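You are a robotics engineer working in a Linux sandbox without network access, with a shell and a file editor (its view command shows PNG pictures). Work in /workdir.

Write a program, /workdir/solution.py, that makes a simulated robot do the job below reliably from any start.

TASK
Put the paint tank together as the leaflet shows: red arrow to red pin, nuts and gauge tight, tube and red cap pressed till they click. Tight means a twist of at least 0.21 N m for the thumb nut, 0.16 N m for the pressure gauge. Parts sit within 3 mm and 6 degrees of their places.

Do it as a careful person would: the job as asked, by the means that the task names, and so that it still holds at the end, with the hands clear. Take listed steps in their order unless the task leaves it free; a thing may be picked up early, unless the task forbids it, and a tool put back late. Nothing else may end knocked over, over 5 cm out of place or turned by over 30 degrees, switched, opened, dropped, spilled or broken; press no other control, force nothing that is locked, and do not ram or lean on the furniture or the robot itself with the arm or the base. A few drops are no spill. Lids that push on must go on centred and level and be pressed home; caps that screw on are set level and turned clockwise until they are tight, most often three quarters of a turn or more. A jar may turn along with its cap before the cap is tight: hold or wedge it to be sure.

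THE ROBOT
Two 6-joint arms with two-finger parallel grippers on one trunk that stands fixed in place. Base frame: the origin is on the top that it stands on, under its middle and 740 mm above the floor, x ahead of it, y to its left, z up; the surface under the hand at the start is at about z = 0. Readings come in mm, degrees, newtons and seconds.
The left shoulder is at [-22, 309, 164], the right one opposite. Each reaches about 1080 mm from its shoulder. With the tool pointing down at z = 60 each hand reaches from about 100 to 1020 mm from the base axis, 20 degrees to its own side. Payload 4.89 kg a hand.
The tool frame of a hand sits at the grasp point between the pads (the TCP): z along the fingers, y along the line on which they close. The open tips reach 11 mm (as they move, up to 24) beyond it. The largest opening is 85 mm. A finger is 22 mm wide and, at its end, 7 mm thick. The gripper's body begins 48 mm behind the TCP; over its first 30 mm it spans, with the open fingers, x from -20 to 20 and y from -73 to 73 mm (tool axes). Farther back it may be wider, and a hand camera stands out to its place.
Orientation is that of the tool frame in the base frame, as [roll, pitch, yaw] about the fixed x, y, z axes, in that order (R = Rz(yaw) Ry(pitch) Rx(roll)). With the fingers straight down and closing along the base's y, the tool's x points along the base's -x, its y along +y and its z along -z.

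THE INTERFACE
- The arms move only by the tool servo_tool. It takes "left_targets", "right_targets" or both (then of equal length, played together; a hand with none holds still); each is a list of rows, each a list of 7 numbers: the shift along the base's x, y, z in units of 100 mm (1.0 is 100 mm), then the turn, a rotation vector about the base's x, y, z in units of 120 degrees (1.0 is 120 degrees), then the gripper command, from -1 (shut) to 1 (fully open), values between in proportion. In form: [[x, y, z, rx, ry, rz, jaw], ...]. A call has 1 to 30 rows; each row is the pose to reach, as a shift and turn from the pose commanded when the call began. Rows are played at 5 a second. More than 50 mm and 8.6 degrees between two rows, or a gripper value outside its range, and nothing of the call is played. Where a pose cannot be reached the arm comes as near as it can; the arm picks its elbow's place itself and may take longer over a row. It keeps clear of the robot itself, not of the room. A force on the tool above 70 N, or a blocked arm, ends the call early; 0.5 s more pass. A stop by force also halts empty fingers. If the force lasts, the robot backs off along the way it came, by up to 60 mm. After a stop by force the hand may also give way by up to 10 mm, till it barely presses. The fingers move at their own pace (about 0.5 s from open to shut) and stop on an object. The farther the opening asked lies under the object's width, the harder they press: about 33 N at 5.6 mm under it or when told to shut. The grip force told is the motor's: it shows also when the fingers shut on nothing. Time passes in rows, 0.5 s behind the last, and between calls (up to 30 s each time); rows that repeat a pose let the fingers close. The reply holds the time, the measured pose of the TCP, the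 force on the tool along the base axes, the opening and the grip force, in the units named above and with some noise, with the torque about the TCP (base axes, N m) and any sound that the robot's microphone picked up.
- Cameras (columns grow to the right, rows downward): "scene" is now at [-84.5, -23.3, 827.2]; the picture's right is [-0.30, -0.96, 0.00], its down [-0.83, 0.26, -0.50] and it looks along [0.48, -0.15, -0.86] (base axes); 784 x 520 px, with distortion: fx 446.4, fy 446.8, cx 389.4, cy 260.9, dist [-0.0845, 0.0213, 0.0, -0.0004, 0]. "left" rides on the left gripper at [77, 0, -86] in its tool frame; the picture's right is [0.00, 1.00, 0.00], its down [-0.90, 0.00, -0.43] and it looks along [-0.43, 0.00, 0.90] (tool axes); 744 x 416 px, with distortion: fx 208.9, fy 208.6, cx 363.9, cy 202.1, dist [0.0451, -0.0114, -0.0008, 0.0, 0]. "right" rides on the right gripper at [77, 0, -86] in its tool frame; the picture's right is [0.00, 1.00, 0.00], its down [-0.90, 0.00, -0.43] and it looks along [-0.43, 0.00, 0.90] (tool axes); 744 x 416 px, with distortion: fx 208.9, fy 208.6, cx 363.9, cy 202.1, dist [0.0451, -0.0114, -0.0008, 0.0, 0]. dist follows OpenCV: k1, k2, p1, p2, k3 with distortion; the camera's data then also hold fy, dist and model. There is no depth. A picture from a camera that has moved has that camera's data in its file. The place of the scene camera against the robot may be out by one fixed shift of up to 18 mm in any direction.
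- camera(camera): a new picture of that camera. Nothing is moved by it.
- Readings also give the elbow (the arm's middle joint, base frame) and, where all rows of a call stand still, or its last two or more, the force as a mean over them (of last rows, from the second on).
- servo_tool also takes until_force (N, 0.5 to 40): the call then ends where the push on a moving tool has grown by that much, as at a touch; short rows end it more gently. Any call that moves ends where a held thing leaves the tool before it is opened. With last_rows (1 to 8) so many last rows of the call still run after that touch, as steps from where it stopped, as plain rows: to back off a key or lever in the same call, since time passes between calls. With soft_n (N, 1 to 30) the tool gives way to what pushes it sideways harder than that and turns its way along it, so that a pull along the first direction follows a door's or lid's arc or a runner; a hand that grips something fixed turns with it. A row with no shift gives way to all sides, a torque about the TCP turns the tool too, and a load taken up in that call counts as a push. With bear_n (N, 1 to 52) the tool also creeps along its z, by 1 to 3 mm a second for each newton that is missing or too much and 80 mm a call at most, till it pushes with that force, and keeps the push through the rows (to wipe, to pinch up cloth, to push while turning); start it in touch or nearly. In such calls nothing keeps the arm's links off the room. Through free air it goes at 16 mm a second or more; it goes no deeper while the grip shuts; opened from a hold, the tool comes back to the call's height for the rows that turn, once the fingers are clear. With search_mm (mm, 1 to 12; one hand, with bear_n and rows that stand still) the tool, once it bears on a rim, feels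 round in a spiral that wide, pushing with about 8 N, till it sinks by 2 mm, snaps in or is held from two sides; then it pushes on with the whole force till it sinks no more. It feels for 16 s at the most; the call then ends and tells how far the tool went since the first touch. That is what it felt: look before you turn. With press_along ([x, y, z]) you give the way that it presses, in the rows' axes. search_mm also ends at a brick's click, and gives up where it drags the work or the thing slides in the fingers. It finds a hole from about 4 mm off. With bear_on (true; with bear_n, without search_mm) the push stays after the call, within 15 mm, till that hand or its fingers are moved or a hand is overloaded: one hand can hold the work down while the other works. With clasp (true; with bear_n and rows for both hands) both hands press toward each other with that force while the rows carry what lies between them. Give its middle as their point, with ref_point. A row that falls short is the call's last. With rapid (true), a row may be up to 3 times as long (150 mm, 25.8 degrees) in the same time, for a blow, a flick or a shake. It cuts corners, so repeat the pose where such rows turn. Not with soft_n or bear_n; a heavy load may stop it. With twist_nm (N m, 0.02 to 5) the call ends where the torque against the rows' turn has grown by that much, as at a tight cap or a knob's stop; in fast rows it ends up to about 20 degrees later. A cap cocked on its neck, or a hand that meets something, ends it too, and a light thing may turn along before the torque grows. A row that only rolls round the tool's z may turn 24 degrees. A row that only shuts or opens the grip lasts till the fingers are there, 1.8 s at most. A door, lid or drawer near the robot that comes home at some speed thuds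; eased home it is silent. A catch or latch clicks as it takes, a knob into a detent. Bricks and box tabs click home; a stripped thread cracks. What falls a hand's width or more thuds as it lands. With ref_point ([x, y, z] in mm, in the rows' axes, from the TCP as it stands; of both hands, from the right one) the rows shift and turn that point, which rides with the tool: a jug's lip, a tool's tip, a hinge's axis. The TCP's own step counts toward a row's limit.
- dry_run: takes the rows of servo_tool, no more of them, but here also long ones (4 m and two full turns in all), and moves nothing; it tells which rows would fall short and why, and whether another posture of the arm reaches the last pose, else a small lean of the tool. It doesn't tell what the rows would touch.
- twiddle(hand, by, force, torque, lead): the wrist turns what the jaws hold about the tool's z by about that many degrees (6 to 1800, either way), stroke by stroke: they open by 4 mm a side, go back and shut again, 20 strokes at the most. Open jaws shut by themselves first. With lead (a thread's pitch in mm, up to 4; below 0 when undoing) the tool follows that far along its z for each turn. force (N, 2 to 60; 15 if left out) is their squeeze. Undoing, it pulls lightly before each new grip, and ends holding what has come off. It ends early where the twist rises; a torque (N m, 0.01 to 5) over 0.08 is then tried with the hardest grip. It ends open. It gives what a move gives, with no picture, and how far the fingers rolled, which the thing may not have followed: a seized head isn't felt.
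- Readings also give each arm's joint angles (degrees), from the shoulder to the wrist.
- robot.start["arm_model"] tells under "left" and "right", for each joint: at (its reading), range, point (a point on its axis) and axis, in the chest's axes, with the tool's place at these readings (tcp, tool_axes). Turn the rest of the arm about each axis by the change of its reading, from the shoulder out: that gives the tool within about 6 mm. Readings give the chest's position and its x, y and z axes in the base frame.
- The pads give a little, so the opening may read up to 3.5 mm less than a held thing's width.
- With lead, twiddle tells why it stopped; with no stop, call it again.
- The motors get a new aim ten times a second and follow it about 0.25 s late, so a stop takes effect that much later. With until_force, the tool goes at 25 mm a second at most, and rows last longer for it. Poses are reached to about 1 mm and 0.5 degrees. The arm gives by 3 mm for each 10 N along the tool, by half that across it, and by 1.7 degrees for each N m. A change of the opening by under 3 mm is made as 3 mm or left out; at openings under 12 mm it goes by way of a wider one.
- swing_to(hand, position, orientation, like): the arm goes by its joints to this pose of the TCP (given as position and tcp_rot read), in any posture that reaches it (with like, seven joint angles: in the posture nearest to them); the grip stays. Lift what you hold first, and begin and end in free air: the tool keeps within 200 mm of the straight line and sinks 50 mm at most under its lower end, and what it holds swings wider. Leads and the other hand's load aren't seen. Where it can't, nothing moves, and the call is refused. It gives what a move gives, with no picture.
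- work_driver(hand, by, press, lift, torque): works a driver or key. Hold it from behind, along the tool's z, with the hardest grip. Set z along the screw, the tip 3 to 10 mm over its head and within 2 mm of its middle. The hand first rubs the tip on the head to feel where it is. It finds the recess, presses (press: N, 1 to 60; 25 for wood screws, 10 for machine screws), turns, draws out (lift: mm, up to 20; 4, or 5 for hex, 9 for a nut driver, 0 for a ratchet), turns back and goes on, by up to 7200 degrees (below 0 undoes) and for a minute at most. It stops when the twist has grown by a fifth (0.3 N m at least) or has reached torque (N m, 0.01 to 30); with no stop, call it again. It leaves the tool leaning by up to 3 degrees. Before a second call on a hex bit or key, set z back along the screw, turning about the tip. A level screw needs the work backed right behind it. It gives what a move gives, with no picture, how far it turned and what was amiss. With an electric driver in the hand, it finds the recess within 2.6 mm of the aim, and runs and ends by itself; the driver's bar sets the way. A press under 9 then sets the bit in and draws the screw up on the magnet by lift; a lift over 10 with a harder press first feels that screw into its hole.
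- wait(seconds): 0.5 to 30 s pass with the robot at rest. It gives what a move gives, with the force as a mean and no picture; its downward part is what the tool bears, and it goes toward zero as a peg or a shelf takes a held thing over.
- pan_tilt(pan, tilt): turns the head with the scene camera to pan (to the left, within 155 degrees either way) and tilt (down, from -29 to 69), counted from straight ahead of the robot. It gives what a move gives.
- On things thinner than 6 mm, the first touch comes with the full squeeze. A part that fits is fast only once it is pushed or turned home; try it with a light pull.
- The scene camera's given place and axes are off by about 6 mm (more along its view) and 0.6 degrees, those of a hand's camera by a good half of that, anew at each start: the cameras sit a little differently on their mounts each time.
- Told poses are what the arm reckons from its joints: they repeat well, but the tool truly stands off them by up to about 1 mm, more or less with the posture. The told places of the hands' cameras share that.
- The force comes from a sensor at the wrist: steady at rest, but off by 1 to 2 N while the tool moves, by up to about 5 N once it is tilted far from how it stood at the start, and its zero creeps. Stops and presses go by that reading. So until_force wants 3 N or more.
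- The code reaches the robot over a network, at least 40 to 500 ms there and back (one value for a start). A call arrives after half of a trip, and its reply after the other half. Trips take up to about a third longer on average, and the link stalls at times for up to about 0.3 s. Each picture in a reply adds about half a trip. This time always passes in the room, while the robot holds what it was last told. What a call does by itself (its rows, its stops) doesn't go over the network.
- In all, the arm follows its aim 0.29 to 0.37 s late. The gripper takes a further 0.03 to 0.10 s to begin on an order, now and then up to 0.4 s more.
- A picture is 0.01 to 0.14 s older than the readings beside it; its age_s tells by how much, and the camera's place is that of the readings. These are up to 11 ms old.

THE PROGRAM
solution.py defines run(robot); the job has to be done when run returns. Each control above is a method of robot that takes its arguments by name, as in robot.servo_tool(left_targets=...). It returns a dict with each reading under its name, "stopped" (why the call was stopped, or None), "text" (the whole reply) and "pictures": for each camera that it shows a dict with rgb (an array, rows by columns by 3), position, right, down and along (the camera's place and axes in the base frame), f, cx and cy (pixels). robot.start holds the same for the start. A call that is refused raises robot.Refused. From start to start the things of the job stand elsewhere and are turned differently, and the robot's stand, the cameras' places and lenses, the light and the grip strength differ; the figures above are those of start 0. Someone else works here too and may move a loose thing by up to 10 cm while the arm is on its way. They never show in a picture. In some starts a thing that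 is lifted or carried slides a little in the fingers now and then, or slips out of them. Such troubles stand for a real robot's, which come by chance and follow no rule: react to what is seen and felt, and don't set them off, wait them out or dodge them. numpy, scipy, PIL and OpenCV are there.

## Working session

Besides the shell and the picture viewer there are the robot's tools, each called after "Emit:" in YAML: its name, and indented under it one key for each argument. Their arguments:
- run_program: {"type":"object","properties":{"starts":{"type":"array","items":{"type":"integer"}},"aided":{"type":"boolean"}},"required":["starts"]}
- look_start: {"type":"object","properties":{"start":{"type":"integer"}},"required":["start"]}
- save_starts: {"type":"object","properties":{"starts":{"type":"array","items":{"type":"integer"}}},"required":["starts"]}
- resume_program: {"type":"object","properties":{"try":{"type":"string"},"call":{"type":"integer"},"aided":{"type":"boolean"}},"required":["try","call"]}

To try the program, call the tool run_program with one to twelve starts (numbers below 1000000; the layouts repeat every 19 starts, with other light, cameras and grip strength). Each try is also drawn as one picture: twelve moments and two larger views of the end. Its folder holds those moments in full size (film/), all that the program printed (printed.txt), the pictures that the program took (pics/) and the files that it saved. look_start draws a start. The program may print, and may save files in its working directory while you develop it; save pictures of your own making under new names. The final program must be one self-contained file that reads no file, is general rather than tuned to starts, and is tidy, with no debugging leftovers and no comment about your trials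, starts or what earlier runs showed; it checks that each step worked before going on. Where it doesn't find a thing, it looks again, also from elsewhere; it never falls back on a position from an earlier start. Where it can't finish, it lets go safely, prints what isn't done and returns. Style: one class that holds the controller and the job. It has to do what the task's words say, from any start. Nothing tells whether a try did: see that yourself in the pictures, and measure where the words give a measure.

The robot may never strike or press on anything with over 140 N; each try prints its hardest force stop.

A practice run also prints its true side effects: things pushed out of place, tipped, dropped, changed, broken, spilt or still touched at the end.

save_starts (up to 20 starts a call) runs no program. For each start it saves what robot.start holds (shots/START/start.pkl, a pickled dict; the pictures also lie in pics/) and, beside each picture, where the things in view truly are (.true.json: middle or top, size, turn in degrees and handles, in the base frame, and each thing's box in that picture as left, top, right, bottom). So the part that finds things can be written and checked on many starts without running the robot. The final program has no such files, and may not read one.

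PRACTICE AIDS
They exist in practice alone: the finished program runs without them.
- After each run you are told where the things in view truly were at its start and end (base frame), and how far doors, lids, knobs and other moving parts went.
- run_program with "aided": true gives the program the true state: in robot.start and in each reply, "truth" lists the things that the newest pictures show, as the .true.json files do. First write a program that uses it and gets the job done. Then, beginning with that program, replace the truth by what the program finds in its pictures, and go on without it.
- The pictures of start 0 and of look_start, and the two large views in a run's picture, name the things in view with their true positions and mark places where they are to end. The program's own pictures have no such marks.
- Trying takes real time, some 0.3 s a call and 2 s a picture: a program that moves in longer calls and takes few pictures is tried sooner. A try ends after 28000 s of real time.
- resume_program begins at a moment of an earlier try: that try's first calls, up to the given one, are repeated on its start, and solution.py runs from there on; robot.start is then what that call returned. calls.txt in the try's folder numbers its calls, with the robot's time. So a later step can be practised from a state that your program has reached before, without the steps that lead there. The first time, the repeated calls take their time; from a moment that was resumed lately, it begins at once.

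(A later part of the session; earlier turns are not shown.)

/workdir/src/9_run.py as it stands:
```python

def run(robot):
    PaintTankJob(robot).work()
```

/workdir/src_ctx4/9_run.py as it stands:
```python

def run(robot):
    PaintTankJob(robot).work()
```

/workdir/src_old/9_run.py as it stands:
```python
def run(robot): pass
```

```bash
cd /workdir; ls; wc -l src/*.py; cat mk.sh
```

```text
__pycache__
all.txt
brief.py
core.py
dev.py
devlog.py
ed.py
fake.py
fit0.py
lg.sh
lib.py
mk.sh
mont.py
off.py
pics
runs
shots
solution.py
src
src_ctx4
src_old
start0
t_bias.py
t_bind.py
t_bundle.py
t_cal.py
t_dims.py
t_dims2.py
t_gas.py
t_grasp.py
t_hard.py
t_leaf.py
t_left.py
t_prof.py
t_room.py
t_scan.py
t_self.py
t_self2.py
t_self3.py
t_tip.py
t_tube.py
tail_dev.py
tail_probe.py
tail_quick.py
tail_survey.py
tail_x.py
tankmoves.py
  205 src/0_head.py
  307 src/1_motion.py
   76 src/2_view.py
  154 src/3_match.py
  233 src/4_survey.py
  230 src/5_handle.py
  159 src/6_job.py
    3 src/9_run.py
 1367 total
#!/bin/bash
# builds core.py (importable) and solution.py; an optional dev tail replaces the entry point
cd /workdir; cat src/[0-8]_*.py > core.py
if [ -n "$1" ]; then cat core.py $1 > solution.py; else cat core.py src/9_run.py > solution.py; fi
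python3 -m py_compile solution.py
```

```bash
cd /workdir; cat src/0_head.py src/1_motion.py
```

```text
"""Puts the paint tank together: liner, gasket, cover, four nuts, gauge, tube, red cap.

Lengths are in mm, angles in degrees and forces in N. A pose is a point and a rotation
matrix in the base frame.
"""

from collections import namedtuple
from types import SimpleNamespace

import cv2
import numpy as np
from scipy.ndimage import map_coordinates, maximum_filter
from scipy.optimize import least_squares
from scipy.signal import fftconvolve
from scipy.spatial.transform import Rotation

HANDS = ("left", "right")
UP = np.array([0.0, 0.0, 1.0])
LEVEL = np.zeros(2)

# The arm: link lengths, sideways offsets, and the joint ranges less a reserve.
UPPER_ARM, FOREARM, WRIST, HAND = 425.0, 392.0, 100.0, 242.0
SHOULDER_OFFSET, ELBOW_OFFSET, WRIST_OFFSET = 138.0, 7.0, 134.0
JOINT_LOW = np.array([-165.0, -90.0, 14.0, -60.0, 15.0, -168.0])
JOINT_HIGH = np.array([165.0, 107.0, 160.0, 268.0, 165.0, 168.0])
# How far the robot itself keeps the hand from each of the arm's first links.
OWN_RESERVE = (38, 17, 24, 4, 8)
OPEN = 85.0
HOVER, SEAT_HOVER = 48.0, 25.0

# The tank and its cover. Heights are those of the assembled tank.
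FLANGE_RADIUS, FLANGE_Z = 92.0, 112.0
BORE_RADIUS, COLLAR_Z = 54.5, 118.0
BOLT_CIRCLE, STUD_Z, PIN_Z = 79.0, 141.0, 132.0
STUD_ANGLES = (45.0, 225.0, 135.0, 315.0)
COVER_Z = 120.0
PLATE, BOSS, PORT, STEM = 5.0, 26.0, 28.0, 40.0
FITTING_CIRCLE, ARROW_CIRCLE = 47.1, 60.5
BLOCK_PITCH = 70.0
LEAFLET_WIDTH, LEAFLET_DEPTH, LEAFLET_HEIGHT, BACK_WALL = 420.0, 184.0, 265.0, 185.0

# What shows of a thing: circles and, where a foot is given, outlines of upright cylinders.
# The sign is 1 where the channel is higher outside, -1 where inside, 0 where it may be either.
Ring = namedtuple("Ring", "radius top sign channel foot out angle sides",
                  defaults=(0, "light", None, 0.0, 0.0, 0))
RINGS = {
    "tank": [Ring(FLANGE_RADIUS, FLANGE_Z), Ring(BORE_RADIUS + 1, COLLAR_Z)],
    "liner": [Ring(53.7, 102, -1), Ring(50.9, 102, 1)],
    "gasket": [Ring(70, 8, 1, foot=0), Ring(58, 0, -1, foot=8)],
    "cover": [Ring(FLANGE_RADIUS, PLATE, -1)],
    "nut": [Ring(13.7, 16, 1, foot=5), Ring(4.3, 16, 1)],
    "gauge": [Ring(18.1, 37.3, -1), Ring(21, 37.3, 1, foot=20)],
    "tube": [Ring(9, 136, -1, "warm", 122)],
    "cap": [Ring(14, 20, -1, "red", 0)],
}
# The same in more detail, for measuring. Angles count from the pin or the arrow.
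DETAILS = {
    **RINGS,
    "tank": [Ring(FLANGE_RADIUS, FLANGE_Z), Ring(BORE_RADIUS, COLLAR_Z, 1),
             Ring(2.5, PIN_Z, -1, "red", FLANGE_Z, BOLT_CIRCLE)],
    "cover": [Ring(FLANGE_RADIUS, PLATE), Ring(4, BOSS, 1), Ring(12.2, BOSS),
              Ring(5.2, PLATE + 0.5, -1, "red", out=ARROW_CIRCLE, sides=3),
              Ring(5, PORT, 1, out=FITTING_CIRCLE, angle=90),
              Ring(12.5, BOSS, 1, foot=PLATE + 0.5, out=FITTING_CIRCLE, angle=-90),
              *[Ring(4.1, PLATE, 1, out=BOLT_CIRCLE, angle=a) for a in (0, *STUD_ANGLES)]],
}
# The score that a sighting needs, and the height at which a thing's foot waits.
LEAST_SCORE = {"tank": 0.62, "liner": 0.34, "gasket": 0.7, "cover": 0.72, "nut": 0.8,
               "gauge": 0.5, "tube": 0.8, "cap": 0.8}
REST = {"gauge": 30.0, "tube": 4.0}
# The room that things take, as upright cylinders: way out, angle, radius, foot, top.
BULK = {
    "tank": [(0, 0, 76, 0, 12), (0, 0, 58, 0, COLLAR_Z), (0, 0, FLANGE_RADIUS, 102, FLANGE_Z),
             (BOLT_CIRCLE, 0, 4, FLANGE_Z, PIN_Z),
             *[(BOLT_CIRCLE, a, 4, FLANGE_Z, STUD_Z) for a in STUD_ANGLES]],
    "liner": [(0, 0, 54, 0, 102)],
    "gasket": [(0, 0, 70, 0, 8)],
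    "cover": [(0, 0, FLANGE_RADIUS, 0, PLATE), (0, 0, 12, 0, BOSS), (FITTING_CIRCLE, 90, 9, 0, PORT),
              (FITTING_CIRCLE, -90, 14, 0, 30), (FITTING_CIRCLE, -90, 5, 0, STEM),
              (69, -90, 8, 0, 24)],
    "nut": [(0, 0, 14, 0, 16)],
    "gauge": [(0, 0, 21, 18, 37), (0, 0, 8, 0, 18)],
    "tube": [(0, 0, 4, 0, 120), (0, 0, 9, 120, 146)],
    "cap": [(0, 0, 14, 0, 20)],
    "block": [*[(out, 0, 28, 0, 40) for out in (-37, -18, 0, 18, 37)],
              *[(58, angle, 11, 0, 40) for angle in (18, -18, 162, -162)]],
}
# Where the pads hold a part (above its foot, out from its axis, beyond the TCP), the opening
# on the way to it, the width that the fingers then read, and how far the tool may lean.
Grip = namedtuple("Grip", "height out depth opening width lean")
GRIPS = {
    "liner": Grip(95, 51.8, 18, 26, 5, 0),
    "gasket": Grip(4, 64, 22, 30, 11.6, 70),
    "cover": Grip(16, 0, 16.5, 44, 24, 10),
    "nut": Grip(10, 0, 17.5, 44, 27.6, 70),
    "gauge": Grip(28, 0, 13, 53, 41.6, 60),
    "tube": Grip(130, 0, 13, 36, 18, 60),
    "cap": Grip(12, 0, 17, 44, 28, 70),
}
# Heights of a part's foot on the tank: where it would meet a rim if it missed, under which it is
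# surely in, how far it is lowered, where it then rests, and where it is once it is home.
Seat = namedtuple("Seat", "rim entered lowest rest home")
SEATS = {
    "liner": Seat(STUD_Z, 100, 20, 12.5, 12.5),
    "gasket": Seat(STUD_Z, 122, 113, FLANGE_Z, FLANGE_Z),
    "cover": Seat(STUD_Z, 126, 115, COVER_Z, COVER_Z),
    "nut": Seat(STUD_Z, 137, 129, 133, 125.5),
    "gauge": Seat(COVER_Z + PORT, 145.5, 139, 143, 138.5),
    "tube": Seat(COVER_Z + BOSS, 120, 32, 26, 24.5),
    "cap": Seat(COVER_Z + STEM, 155, 146, 149.5, 148),
}
WIDE = ("liner", "gasket", "cover")
# How far each value of a part's pose may be off what is expected, in the fingers or in its seat.
PLAY = {"liner": (2, 2, 3, 0, 2, 2), "gasket": (7, 7, 4, 0, 4, 4), "cover": (2, 2, 3, 2, 2, 2)}
ROD_RADIUS = 3.5
# How far the liner swings toward the fingers as they open.
LINER_SWING = 1.5
# How far from the liner's axis the shut fingertips meet its wall.
LINER_WALL = 49.2
# The leaflet's steps: a part, and the radius and angle of its spot on the tank.
STEPS = [("liner", (0, 0)), ("gasket", (0, 0)), ("cover", (0, 0)),
         *[("nut", (BOLT_CIRCLE, angle)) for angle in STUD_ANGLES],
         ("gauge", (FITTING_CIRCLE, 90)), ("tube", (0, 0)), ("cap", (FITTING_CIRCLE, -90))]
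# The pitch of a part's thread, and the twist in N m that it is turned to.
THREADS = {"nut": (1.25, 0.3), "gauge": (1.5, 0.22)}
ATTEMPTS = 5


def spin(axis, degrees):
    """The rotation matrix of a turn about one of the base's axes."""
    return Rotation.from_euler(axis, degrees, degrees=True).as_matrix()


def tool_axes(yaw, lean=0.0):
    """Fingers down, camera behind them as seen along yaw, fingers leaning that way by lean."""
    return spin("z", yaw) @ spin("y", -lean) @ np.diag([-1.0, 1.0, -1.0])


def turn_between(first, second):
    """The rotation vector that takes one orientation to another."""
    return Rotation.from_matrix(second @ np.swapaxes(first, -1, -2)).as_rotvec(degrees=True)


def polar(radius, degrees, z=0.0):
    """Points given by radius, angle and height."""
    a = np.radians(degrees)
    return np.stack(np.broadcast_arrays(radius * np.cos(a), radius * np.sin(a), z), -1)


def bearing(vector):
    """The direction of a vector as seen from above."""
    return float(np.degrees(np.arctan2(vector[1], vector[0])))


def apart(a, b):
    """The distance between two points as seen from above."""
    return float(np.hypot(a[0] - b[0], a[1] - b[1]))


def wrap(degrees):
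    """The same angle between -180 and 180."""
    return (degrees + 180.0) % 360.0 - 180.0


def tip_reach(opening):
    """How far the fingertips stand beyond the TCP at an opening."""
    return float(np.interp(opening, [0, 28, 50, 70, OPEN], [24.3, 24.2, 21.4, 16.5, 11.0]))


def stance(pose):
    """The axes of a thing whose pose is x, y, z, yaw and a tilt about x and y."""
    return Rotation.from_rotvec([*pose[4:6], 0], degrees=True).as_matrix() @ spin("z", pose[3])


def tilt_of(axis):
    """The tilt about x and y that takes the upright to a direction."""
    return polar(np.degrees(np.arctan2(np.hypot(*axis[:2]), axis[2])), bearing(axis) + 90)[:2]


def tool_pose(hold, place, yaw, tilt=LEVEL):
    """The pose of the tool that has a hold on a part which stands at a place."""
    turn = stance([*place, yaw, *tilt])
    return place + turn @ hold[0], turn @ hold[1]


class Thing:
    """A thing with the middle of its foot at a place; once fitted it has a spot on the tank."""

    def __init__(self, kind, place, yaw=0.0, spot=None):
        self.kind, self.place, self.yaw, self.spot = kind, np.array(place, float), yaw, spot
        self.tilt, self.bulk = LEVEL, BULK.get(kind, ())

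    @property
    def pose(self):
        return np.r_[self.place, self.yaw, self.tilt]

    @pose.setter
    def pose(self, pose):
        self.place, self.yaw, self.tilt = np.array(pose[:3]), pose[3], np.array(pose[4:])


class Setback(Exception):
    """A step did not work out; it may at another attempt."""


class PaintTankJob:
    """The controller for both arms and the job that it does."""

    def __init__(self, robot):
        self.robot = robot
        self.reply = robot.start
        chest = np.array(robot.start["chest position"], float)
        self.base = {h: chest + robot.start["arm_model"][h]["point"][0] for h in HANDS}
        self.mount = {h: np.zeros(6) for h in HANDS}
        self.hand = "right"
        self.opening = OPEN
        self.clear_z, self.way_out = 0.0, UP
        self.heading, self.shunned = tool_axes(0), []
        self.held = self.hold = self.source = None
        self.snapped = False
        self.things = []
        self.tank = self.leaflet = self.wall = None
        self.block = Thing("block", (0, 0, 0))
        self.chance = np.random.default_rng(0)
        self.steps = list(STEPS)

    # ------------------------------------------------------------------ readings and moves

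    def call(self, control, **arguments):
        try:
            self.reply = getattr(self.robot, control)(**arguments)
        except self.robot.Refused as reason:
            raise Setback(f"the robot refused: {reason}") from reason
        self.snapped |= any(line.startswith("heard") and ("snap" in line or "click" in line)
                            for line in self.reply["text"].splitlines())

    def reading(self, name, hand=None):
        return np.array(self.reply[f"{hand or self.hand}_{name}"], float)

    def pose(self, hand=None):
        axes = Rotation.from_euler("xyz", self.reading("tcp_rot", hand), degrees=True).as_matrix()
        return self.reading("position", hand), axes

    def posture(self, hand=None):
        return np.delete(self.reading("joint angles", hand), 2)

    def width(self, hand=None):
        return float(self.reading("grip_width", hand))

    def play(self, shifts, turns, **options):
        """Plays rows of shifts and turns in one call; true if the call ran to its end."""
        jaw = np.full((len(shifts), 1), 2 * self.opening / OPEN - 1)
        rows = np.hstack([np.asarray(shifts) / 100.0, np.asarray(turns) / 120.0, jaw])
        self.call("servo_tool", **{f"{self.hand}_targets": rows.tolist()}, **options)
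        if self.held and not self.grips(self.held):
            kind, self.held = self.held.kind, None
            raise Setback(f"the {kind} has left the fingers")
        return not self.reply["stopped"]

    def grips(self, item):
        """Whether the fingers stand as wide as they do on a part."""
        width = GRIPS[item.kind].width
        return abs(self.width() - width) < min(4, 0.6 * width)

    def shift(self, by, turn=(0, 0, 0), step=30.0, **options):
        """Moves the tool along a straight line; true if nothing stopped it."""
        count = max(1, int(np.ceil(max(np.linalg.norm(by) / step, np.linalg.norm(turn) / 8))))
        for first in range(0, count, 30):
            share = np.arange(1, min(30, count - first) + 1)[:, None] / count
            if not self.play(share * by, share * turn, **options):
                return False
        return True

    def move(self, point, axes, **options):
        """Moves the tool straight to a pose; true if nothing stopped it."""
        here, now = self.pose()
        return self.shift(point - here, turn_between(now, axes), **options)

    def set_fingers(self, opening):
        self.opening = float(opening)
        self.shift(np.zeros(3))

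    def travel(self, point, axes):
        """Takes the tool to a pose on a path that keeps the arm and its load clear."""
        self.heading = axes
        points, frames = self.skeleton(self.plan_path(self.solve(point[None], axes[None])[0]))[1:]
        self.clear_z, self.way_out, kept = 0.0, UP, [0]
        for i in range(1, len(points) - 1):
            if (np.linalg.norm(points[i + 1] - points[kept[-1]]) > 46
                    or np.linalg.norm(turn_between(frames[kept[-1]], frames[i + 1])) > 8):
                kept.append(i)
        kept.append(len(points) - 1)
        for first in range(0, len(kept) - 1, 21):
            start, rows = kept[first], kept[first + 1:first + 22]
            if not self.play(points[rows] - points[start], turn_between(frames[start], frames[rows])):
                raise Setback(f"the arm was stopped: {self.reply['stopped']}")
        here, now = self.pose()
        if np.linalg.norm(here - point) > 8 or np.linalg.norm(turn_between(now, axes)) > 4:
            raise Setback("the arm fell short of its pose")
        self.clear_z = point[2]

    def rise(self):
        """Draws the tool straight back to the height at which it last arrived."""
        self.shift(self.way_out / self.way_out[2] * max(self.clear_z - self.pose()[0][2], 0), step=12)

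    # ------------------------------------------------------------------ the arm's geometry

    def solve(self, points, axes):
        """The joint angles for tool poses; NaN where a pose is out of reach."""
        mirror = np.array([1.0, -1.0 if self.hand == "left" else 1.0, 1.0])
        x, z = axes[:, :, 0] * mirror, axes[:, :, 2] * mirror
        wrist = (points - self.base[self.hand]) * mirror - HAND * z
        with np.errstate(invalid="ignore"):
            swing = (np.arctan2(wrist[:, 1], wrist[:, 0])
                     - np.arcsin(WRIST_OFFSET / np.hypot(wrist[:, 0], wrist[:, 1])))
            out, side = polar(1, np.degrees(swing)), polar(1, np.degrees(swing) + 90)
            dip = np.arctan2(-(z * out).sum(1), -z[:, 2])
            reach = (wrist * out).sum(1) - WRIST * np.cos(dip)
            rise = wrist[:, 2] + WRIST * np.sin(dip)
            elbow = np.arccos((reach ** 2 + rise ** 2 - UPPER_ARM ** 2 - FOREARM ** 2)
                              / (2 * UPPER_ARM * FOREARM))
            shoulder = np.arctan2(reach, rise) - np.arctan2(
                FOREARM * np.sin(elbow), UPPER_ARM + FOREARM * np.cos(elbow))
            back = np.sin(dip)[:, None] * UP - np.cos(dip)[:, None] * out
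            roll = np.arctan2((np.cross(back, x) * z).sum(1), (back * x).sum(1))
            joints = np.degrees(np.stack([swing, shoulder, elbow, shoulder + elbow - dip,
                                          np.arccos((z * side).sum(1)), roll], 1))
            joints[~((joints >= JOINT_LOW) & (joints <= JOINT_HIGH)).all(1)] = np.nan
        return joints

    def skeleton(self, joints, hand=None):
        """For postures: the corners of the arm from its foot outward, then the tool poses."""
        hand = hand or self.hand
        swing, shoulder, elbow, bend, tilt, roll = np.radians(joints).T[:, :, None]
        out, side = polar(1, joints[:, 0]), polar(1, joints[:, 0] + 90)
        dip = shoulder + elbow - bend
        upper = UPPER_ARM * (np.sin(shoulder) * out + np.cos(shoulder) * UP)
        fore = FOREARM * (np.sin(shoulder + elbow) * out + np.cos(shoulder + elbow) * UP)
        link = np.cos(dip) * out - np.sin(dip) * UP
        z = np.cos(tilt) * side - np.sin(tilt) * (np.cos(dip) * UP + np.sin(dip) * out)
        x = -np.cos(roll) * link - np.sin(roll) * np.cross(z, link)
        wrist = upper + fore + WRIST_OFFSET * side
        corners = np.stack([
            0 * out - 110 * UP, 0 * out, (SHOULDER_OFFSET + 10) * side,
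            (SHOULDER_OFFSET + 10) * side + upper, ELBOW_OFFSET * side + upper,
            ELBOW_OFFSET * side + upper + fore, wrist, wrist + WRIST * link,
            wrist + WRIST * link + 100 * z, wrist + WRIST * link + HAND * z], 1)
        mirror = np.array([1.0, -1.0 if hand == "left" else 1.0, 1.0])
        corners, x, z = corners * mirror + self.base[hand], x * mirror, z * mirror
        return corners[:, :-1], corners[:, -1], np.stack([x, np.cross(z, x), z], 2)

    @staticmethod
    def arm_balls(corners):
        """Balls that fill the links: their centres, radii and the link of each."""
        links = ((66, 2), (62, 2), (56, 8), (60, 3), (46, 8), (56, 3), (50, 3), (48, 3))
        centres, radii, owners = [], [], []
        for i, (radius, count) in enumerate(links):
            for share in np.arange(count) / (count - (i == len(links) - 1)):
                centres.append(corners[:, i] + share * (corners[:, i + 1] - corners[:, i]))
                radii.append(max(radius, 62 - 50 * share) if i in (2, 4) else radius)
                owners.append(i)
        return np.stack(centres, 1), np.array(radii, float), np.array(owners)

    @staticmethod
    def tool_balls(opening):
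        """Balls that fill the gripper and its camera, as x, y, z, radius in the tool frame."""
        tip, half = tip_reach(opening), opening / 2
        balls = [(0, 0, -112, 44), (0, 0, -84, 42), (50, 0, -116, 22), (82, 0, -97, 32)]
        for s in (-1, 1):
            balls += [(x, s * (half + 4), tip - z, 6) for x in (-6, 6) for z in (6, 17)]
            balls += [(0, s * (half + 7), tip - 30, 13), (0, s * (half + 12), tip - 46, 17),
                      (0, s * (34 + 0.26 * opening), -44, 20), (0, s * 48, -72, 24)]
        return np.array(balls, float)

    def load_balls(self):
        """Small balls on the outside of the held part, in the tool frame."""
        points = np.vstack([
            polar(out, angle) + polar(radius, np.linspace(0, 360, 4 + int(radius / 3))[1:], z)
            for out, angle, radius, foot, top in self.held.bulk
            for z in np.linspace(foot, top, 2 + int((top - foot) / 25))])
        return np.c_[(points - self.hold[0]) @ self.hold[1], np.full(len(points), 2.0)]

    def obstacles(self, ignore):
        """The things on the table as upright cylinders: x, y, radius, foot, top."""
        rows = [(0.0, 0.0, 60.0, 0.0, 200.0)]
        for item in self.things:
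            for out, angle, radius, foot, top in item.bulk if item is not ignore else ():
                x, y, z = item.place + polar(out, item.yaw + angle)
                rows.append((x, y, radius, z + foot, z + top))
        return np.array(rows)

    def clearance(self, joints, opening=None, ignore=None):
        """For postures: the room left round the arm, the gripper and a load, less reserves."""
        room = np.full(len(joints), -999.0)
        valid = ~np.isnan(joints).any(1)
        if not valid.any():
            return room
        corners, points, frames = self.skeleton(joints[valid])
        arm, arm_radii, owners = self.arm_balls(corners)
        if self.hand == "right":
            # The shoulder stands out sideways, and on its way it may have had to pass the tank.
            nearest = np.maximum(joints[valid, 0] + 90, bearing(self.tank.place - corners[0, 1]))
            arm[:, np.argmax(owners == 2)] = corners[:, 1] + polar(SHOULDER_OFFSET + 21, nearest)
        tool = self.tool_balls(max(self.width(), self.opening) if opening is None else opening)
        finger = tool[:, 3] < 10
        if self.held and ignore is not self.held:
            tool = np.vstack([tool, self.load_balls()])
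            finger = np.r_[finger, np.zeros(len(tool) - len(finger), bool)]
        held = points[:, None] + np.einsum("nij,kj->nki", frames, tool[:, :3])
        moving = owners >= 2
        centres = np.concatenate([arm[:, moving], held], 1)
        radii = np.r_[arm_radii[moving] + 12, tool[:, 3] + np.where(tool[:, 3] > 15, 4, 1.5)]
        x, y, z = centres.transpose(2, 0, 1)
        gaps = [np.where(np.r_[np.zeros(moving.sum(), bool), finger], 99.0, z)]
        if self.wall is not None:
            gaps.append(y - self.wall)
        if self.leaflet is not None:
            gaps.append(self.leaflet_gap(centres))
        for cx, cy, radius, foot, top in self.obstacles(ignore):
            gaps.append(self.box_gap(np.hypot(x - cx, y - cy) - radius,
                                     np.maximum(foot - z, z - top)))
        gaps.append(np.hypot(x + 0.08 * z, y) - 45)
        gaps = np.min(gaps, 0) - radii
        least = np.minimum(gaps.min(1), 10 * gaps[:, 0].clip(None, 0) + gaps[:, 0].clip(0))

        other = HANDS[1 - HANDS.index(self.hand)]
        far_corners, far_point, far_frame = self.skeleton(self.posture(other)[None], other)
        far, far_radii, _ = self.arm_balls(far_corners)
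        far_tool = self.tool_balls(OPEN)
        far = np.vstack([far[0], far_point + far_tool[:, :3] @ far_frame[0].T])
        for centre, radius in zip(far, np.r_[far_radii, far_tool[:, 3]]):
            gap = np.linalg.norm(centres - centre, axis=2) - radii - radius - 15
            least = np.minimum(least, gap.min(1))
        outer = np.r_[owners[moving] >= 6, np.ones(len(tool), bool)]
        gripper = np.r_[np.zeros(moving.sum(), bool), np.ones(len(tool), bool)]
        camera = np.r_[np.zeros(moving.sum()), tool[:, 0] > 40]
        for i in np.flatnonzero(owners <= 4):
            reserve = np.maximum(OWN_RESERVE[owners[i]] - 19 * camera, 4)
            gap = np.linalg.norm(centres - arm[:, i, None], axis=2) - radii - reserve
            mine = gripper if owners[i] == 4 else outer
            least = np.minimum(least, gap[:, mine].min(1) - arm_radii[i])
        room[valid] = least
        return room

    @staticmethod
    def box_gap(a, b):
        """The distance from a body that is bounded by two faces at right angles."""
        return np.hypot(np.maximum(a, 0), np.maximum(b, 0)) + np.minimum(np.maximum(a, b), 0)

    def leaflet_gap(self, points):
        """The distance from the leaflet's stand and from the wall behind it."""
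        local = (points - self.leaflet.place) @ spin("z", self.leaflet.yaw)
        depth, across, height = np.moveaxis(local, -1, 0)
        slope = np.arctan2(LEAFLET_HEIGHT, LEAFLET_DEPTH)
        face = np.maximum(height * np.cos(slope) - depth * np.sin(slope), height - LEAFLET_HEIGHT)
        stand = self.box_gap(face, np.abs(across) - LEAFLET_WIDTH / 2) - 5
        return np.minimum(stand, self.leaflet.place[0] + BACK_WALL - points[..., 0])

    def plan_path(self, goal):
        """Postures from the present one to a goal: straight, by higher poses, or roundabout."""
        if np.isnan(goal).any():
            raise Setback("a pose is out of the arm's reach")
        ends = np.array([self.posture(), goal])
        floor = np.minimum(self.clearance(ends), 8.0) - 0.5
        _, points, frames = self.skeleton(ends)

        def line(stops, step):
            return np.vstack([np.linspace(a, b, int(np.abs(b - a).max() / step) + 2)
                              for a, b in zip(stops, stops[1:])])

        def clear(stops):
            path = line(stops, 2.0)
            away = np.linalg.norm(self.skeleton(path)[1][:, None] - points, axis=2)
            needed = np.minimum((floor + 0.06 * np.maximum(away - 15, 0)).min(1), 8.0)
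            return path, np.logical_and.accumulate(self.clearance(path) >= needed)

        def length(stops):
            return (np.abs(np.diff(stops, axis=0) * [2, 2, 2, 1, 1, 1]).max(1) + 3).sum()

        def ways_out(end):
            ways = [UP * h for h in (40, 90, 150, 220)]
            ways += [UP * h - frames[end][:, 2] * d for d, h in ((70, 0), (70, 70), (150, 60))]
            found = self.solve(points[end] + np.array(ways), np.array([frames[end]] * len(ways)))
            return [[ends[end]]] + [[ends[end], q] for q in found if not np.isnan(q).any()
                                    and clear([ends[end], q])[1].all()]

        def grow(tree, target):
            route = min(tree, key=lambda stops: length([stops[-1], target]))
            path, free = clear([route[-1], target])
            if free[1]:
                tree.append(route + [path[free][-1]])
            return free.all()

        if clear(ends)[1].all():
            return line(ends, 0.4)
        trees = ways_out(0), ways_out(1)
        for stops in sorted((a + b[::-1] for a in trees[0] for b in trees[1]), key=length):
            if clear(stops)[1].all():
                return line(stops, 0.4)
        for turn in range(800):
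            stray = self.chance.normal(0, (20, 20, 25, 8, 8, 30))
            stray[3] += stray[1] + stray[2]
            target = ends[0] + self.chance.uniform() * (goal - ends[0]) + stray
            grow(trees[turn % 2], np.clip(target, JOINT_LOW, JOINT_HIGH))
            if grow(trees[1 - turn % 2], trees[turn % 2][-1][-1]):
                stops, short = trees[0][-1] + trees[1][-1][::-1], [0]
                while short[-1] < len(stops) - 1:
                    short.append(max(i for i in range(short[-1] + 1, len(stops)) if i == short[-1] + 1
                                     or clear([stops[short[-1]], stops[i]])[1].all()))
                return line([stops[i] for i in short], 0.4)
        raise Setback("no clear path for the arm")
```

```bash
cd /workdir; cat src/2_view.py src/3_match.py
```

```text
    # ------------------------------------------------------------------ pictures

    def look(self, camera=None):
        """A picture, by default from the hand's camera, once the robot has come to rest."""
        camera = camera or self.hand
        self.call("wait", seconds=0.5)
        return self.view(camera, self.robot.camera(camera=camera)["pictures"][camera])

    def view(self, camera, picture):
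        """A picture with its camera's data and a mask of what the robot doesn't hide."""
        axes = np.array([picture["right"], picture["down"], picture["along"]]).T
        rgb = cv2.GaussianBlur(picture["rgb"].astype(np.float32), (0, 0), 0.6)
        red, green, blue = np.log(rgb + 8).transpose(2, 0, 1)
        view = SimpleNamespace(
            camera=camera, origin=np.array(picture["position"], float),
            axes=Rotation.from_matrix(axes).as_matrix(), bend=np.array(picture["dist"], float),
            focal=np.array([picture["f"], picture["fy"]]),
            middle=np.array([picture["cx"], picture["cy"]]),
            light=np.log(rgb.mean(2) + 8), red=red - green, warm=green - blue)
        view.free = self.unhidden(view)
        return view

    def stand(self, view):
        """Where a camera truly stood: its told pose, corrected for how it sits on its mount."""
        mount = self.mount.get(view.camera, np.zeros(6))
        return (view.origin + view.axes @ mount[:3],
                view.axes @ Rotation.from_rotvec(mount[3:], degrees=True).as_matrix())

    def project(self, view, points):
        """The pixels of points; far outside the picture for those that the lens can't see."""
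        origin, axes = self.stand(view)
        local = (points - origin) @ axes
        flat = local[..., :2] / np.maximum(local[..., 2:], 1e-3)
        beyond = np.maximum(np.linalg.norm(flat, axis=-1, keepdims=True) / 2.12, 1)
        x, y = np.moveaxis(flat / beyond, -1, 0)
        k1, k2, p1, p2, k3 = view.bend
        r2 = x * x + y * y
        scale = 1 + r2 * (k1 + r2 * (k2 + r2 * k3))
        bent = np.stack([x * scale + 2 * p1 * x * y + p2 * (r2 + 2 * x * x),
                         y * scale + 2 * p2 * x * y + p1 * (r2 + 2 * y * y)], -1)
        return bent * np.minimum(beyond, 10) * view.focal + view.middle

    def unhidden(self, view):
        """The pixels that show neither the camera's own gripper nor an arm."""
        free = np.ones(view.light.shape, np.uint8)
        corner = np.array([(x, y, z) for x in (0, 1) for y in (0, 1) for z in (0, 1)], float)
        globe = np.vstack([polar(np.cos(t), np.arange(0, 360, 30), np.sin(t))
                           for t in np.radians([-70, -35, 0, 35, 70])])
        bodies = []
        for hand in HANDS:
            point, frame = self.pose(hand)
            centres, radii, owners = self.arm_balls(self.skeleton(self.posture(hand)[None], hand)[0])
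            shown = owners < (5 if hand == view.camera else 9)
            bodies += [c + r * globe for c, r in zip(centres[0, shown], radii[shown])]
            if hand != view.camera:
                bodies += [point + frame @ ball[:3] + (ball[3] + 3) * globe
                           for ball in self.tool_balls(self.width(hand))]
                continue
            half, tip = self.width(hand) / 2, tip_reach(self.width(hand))
            pad = (-12, half - 1, tip - 42) + corner * (24, 13, 43)
            knuckle = np.vstack([(-16, half - 1, tip - 40) + corner * (32, 26, 8),
                                 (-21, 8, -70) + corner * (42, 62, 14)])
            body = (-30, -38, -75) + corner * (60, 76, 28)
            bodies += [point + (part * (1, s, 1)) @ frame.T
                       for part in (pad, knuckle, body) for s in (-1, 1)]
        for body in bodies:
            self.cover_up(view, free, body)
        free[[0, 1, -2, -1]] = 0
        free[:, [0, 1, -2, -1]] = 0
        return free

    @staticmethod
    def sample(image, pixels):
        """An image's values at pixels of any array shape; 0 outside it."""
        return map_coordinates(image, [pixels[..., 1], pixels[..., 0]], order=1, output=float)

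    # ------------------------------------------------------------------ finding shapes

    def slopes(self, view, channel, free, grid, z):
        """An image as seen from above at a height: its edge directions, and where it has data."""
        pixels = self.project(view, np.dstack([grid.real, grid.imag, np.full(grid.shape, z)]))
        pixels = pixels.astype(np.float32)
        image = cv2.remap(getattr(view, channel), pixels, None, cv2.INTER_LINEAR,
                          borderMode=cv2.BORDER_REPLICATE)
        seen = cv2.erode(cv2.remap(free, pixels, None, cv2.INTER_NEAREST), np.ones((3, 3)))
        along_x, along_y = np.gradient(cv2.GaussianBlur(image, (0, 0), 0.8))
        slope = along_x + 1j * along_y
        faint = 0.02 if channel == "light" else 0.08
        return seen * slope / np.sqrt(np.abs(slope) ** 2 + faint ** 2), seen

    def scan(self, view, rings, middle, span, behind=()):
        """Places round a point where concentric rings show, the best first, with their scores."""
        widest = max(ring.radius for ring in rings)
        pitch = 2.0 if widest > 30 else 1.4
        steps = np.arange(-span - widest, span + widest, pitch)
        grid = (middle[0] + steps)[:, None] + 1j * (middle[1] + steps)
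        away = grid - complex(*view.origin[:2])
        free = self.unshaded(view, behind)
        score = shown = 0.0
        for ring in rings:
            near = np.arange(-int(ring.radius / pitch) - 1, int(ring.radius / pitch) + 2) * pitch
            offset = near[:, None] + 1j * near
            band = np.maximum(1 - np.abs(np.abs(offset) - ring.radius) / pitch, 0)
            band /= band.sum() * len(rings)
            outward = -np.exp(1j * np.angle(offset))
            field, seen = self.slopes(view, ring.channel, free, grid, middle[2] + ring.top)
            if ring.foot is not None:
                low, _ = self.slopes(view, ring.channel, free, grid, middle[2] + ring.foot)
                field = (field * (ring.sign * (field * away.conj()).real > 0)
                         + low * (ring.sign * (low * away.conj()).real <= 0))
            field, outward = (ring.sign * field, outward) if ring.sign else (field ** 2, outward ** 2)
            score = score + fftconvolve(field, band * outward.conj(), "same").real
            shown = shown + fftconvolve(seen, band, "same")
        score = score / np.maximum(shown, 0.6)
        peaks = (score == maximum_filter(score, int(min(widest, 20)))) & (score > 0.2)
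        peaks &= np.abs(grid - complex(*middle[:2])) < span * 1.3
        order = np.argsort(-score[peaks])[:12]
        return [(np.array([g.real, g.imag, middle[2]]), s)
                for g, s in zip(grid[peaks][order], score[peaks][order])]

    def unshaded(self, view, things, level=0.0):
        """A view's free pixels less those that things cover with what stands above a level."""
        free = view.free.copy()
        for item in things:
            for out, angle, radius, foot, top in item.bulk:
                foot = max(foot, level - item.place[2])
                rim = item.place + polar(out, item.yaw + angle) + polar(radius, np.arange(0, 360, 15))
                if top > foot:
                    self.cover_up(view, free, np.vstack([rim + foot * UP, rim + top * UP]))
        return free

    def cover_up(self, view, mask, corners):
        """Clears the pixels of a mask that a convex body covers."""
        ahead = corners[(corners - view.origin) @ view.axes[:, 2] > 5]
        if len(ahead) > 2:
            cv2.fillConvexPoly(mask, cv2.convexHull(self.project(view, ahead).astype(np.int32)), 0)

    def contrast(self, view, channel, points, gaps):
        """How clearly a channel is higher a gap before points than a gap beyond them."""
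        before, beyond = self.project(view, points - gaps), self.project(view, points + gaps)
        image = getattr(view, channel)
        seen = self.sample(view.free, before) * self.sample(view.free, beyond) > 0.99
        return seen * np.tanh((self.sample(image, before) - self.sample(image, beyond)) / 0.15)

    @staticmethod
    def outline(ring, eye):
        """Points of a ring as seen from a place, with their tangents and outward normals."""
        centre = polar(ring.out, ring.angle)
        if ring.sides:
            faces = np.repeat(ring.angle + 180 + np.arange(ring.sides) * 360 / ring.sides, 7)
            along = np.tile(np.linspace(-0.7, 0.7, 7), ring.sides) * np.tan(np.pi / ring.sides)
            points = polar(ring.radius, faces, ring.top) + polar(ring.radius * along, faces + 90)
            return centre + points, polar(1, faces + 90), polar(1, faces)
        angles = np.linspace(0, 360, int(np.clip(1.2 * ring.radius + 12, 16, 90)), endpoint=False)
        heights, tangents = np.full(len(angles), float(ring.top)), polar(1, angles + 90)
        if ring.foot is not None and apart(eye, centre) > ring.radius:
            toward = bearing(eye - centre)
            half = np.degrees(np.arccos(ring.radius / apart(eye, centre)))
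            heights[np.abs(wrap(angles - toward)) < half] = ring.foot
            slant = apart(eye, centre) / np.linalg.norm(eye - centre)
            count = int(max(ring.top - ring.foot, 0) * slant / 2)
            flank = np.linspace(ring.foot, ring.top, count + 2)[1:-1]
            angles = np.r_[angles, np.repeat([toward - half, toward + half], len(flank))]
            heights = np.r_[heights, flank, flank]
            tangents = np.vstack([tangents, np.tile(UP, (2 * len(flank), 1))])
        return centre + polar(ring.radius, angles, heights), tangents, polar(1, angles)

    def edges(self, view, free, ring, pose, reach):
        """The edges that a picture shows near a ring's outline, to a fraction of a pixel."""
        axes = stance(pose)
        local, tangents, normals = self.outline(ring, (view.origin - pose[:3]) @ axes)
        pixels, ahead, outside = (self.project(view, pose[:3] + (local + 0.2 * d) @ axes.T)
                                  for d in (0, tangents, normals))
        across = (ahead - pixels)[:, ::-1] * (1, -1)
        across *= np.sign((across * (outside - pixels)).sum(1))[:, None]
        across /= np.linalg.norm(across, axis=1)[:, None] + 1e-9
        steps = np.arange(-reach - 1, reach + 1.01, 0.25)
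        lines = pixels[:, None] + steps[:, None] * across[:, None]
        seen = self.sample(free, lines[:, ::4]).min(1) > 0.99
        profile = cv2.remap(getattr(view, ring.channel), lines.astype(np.float32), None,
                            cv2.INTER_CUBIC)
        if ring.channel == "light":
            profile = np.exp(profile) / np.exp(profile).mean(1, keepdims=True)
        rise, steps = profile[:, 4:] - profile[:, :-4], steps[2:-2]
        strength = rise * ring.sign if ring.sign else np.abs(rise)
        middle = strength[:, 1:-1]
        crest = (middle >= strength[:, :-2]) & (middle > strength[:, 2:]) & (middle > 0)
        best = 1 + np.argmax(crest * middle / (1 + (steps[1:-1] / reach) ** 2), 1)
        rows = np.arange(len(best))
        a, b, c = (strength[rows, best + i] for i in (-1, 0, 1))
        found = seen & crest[rows, best - 1] & (b > (0.025 if ring.channel == "light" else 0.06))
        offset = steps[best] + 0.125 * (a - c) / np.minimum(a - 2 * b + c, -1e-9)
        return SimpleNamespace(
            view=view, local=local[found], across=across[found], count=len(seen), seen=seen.sum(),
            pixels=(pixels + offset[:, None] * across)[found],
            bloom=np.outer(np.sign(rise[rows, best])[found], np.eye(2)[int(ring.channel != "light")]))

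    def fit(self, views, rings, pose, slack, behind=(), mount=None):
        """Fits a thing's pose, and a camera's mount if one is named, to the edges in views.

        The slack tells how far each value of the pose may be off. Gives the pose and the
        share of the outline in sight that bears it out.
        """
        reaches = (14, 7, 3, 1.5) if slack[0] > 5 else (4, 2.5, 1.5)
        state = np.r_[pose, self.mount[mount] if mount else np.zeros(6), 0.0, 0.0]
        slack = np.r_[slack, np.repeat([3.0, 0.4] if mount else [0, 0], 3), 0.2, 0.8]
        loose, first = slack > 0, np.r_[pose, np.zeros(8)]
        level = pose[2] + min(min(ring.top, ring.top if ring.foot is None else ring.foot)
                              for ring in rings)
        masks = [self.unshaded(view, behind, level + 1) for view in views]

        def misses(values):
            state[loose] = values
            if mount:
                self.mount[mount] = state[6:12].copy()
            axes = stance(state)
            return np.concatenate([
                ((self.project(e.view, state[:3] + e.local @ axes.T) - e.pixels) * e.across).sum(1)
                - e.bloom @ state[12:] for e in found] + [(state - first)[loose] / slack[loose] * 0.3])

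        for reach in reaches:
            found = [self.edges(view, free, ring, state[:6], reach)
                     for view, free in zip(views, masks) for ring in rings]
            result = least_squares(misses, state[loose], loss="cauchy", f_scale=reach / 5,
                                   x_scale=slack[loose], max_nfev=25)
            allowed = np.concatenate([np.abs(e.bloom) @ (0.8, 1.4) for e in found])
            near = (np.abs(misses(result.x)[:-loose.sum()]) < allowed).sum()
        least = 0.35 * sum(e.count for e in found) / np.sqrt(len(views))
        return state[:6], near / max(sum(e.seen for e in found), least)
```

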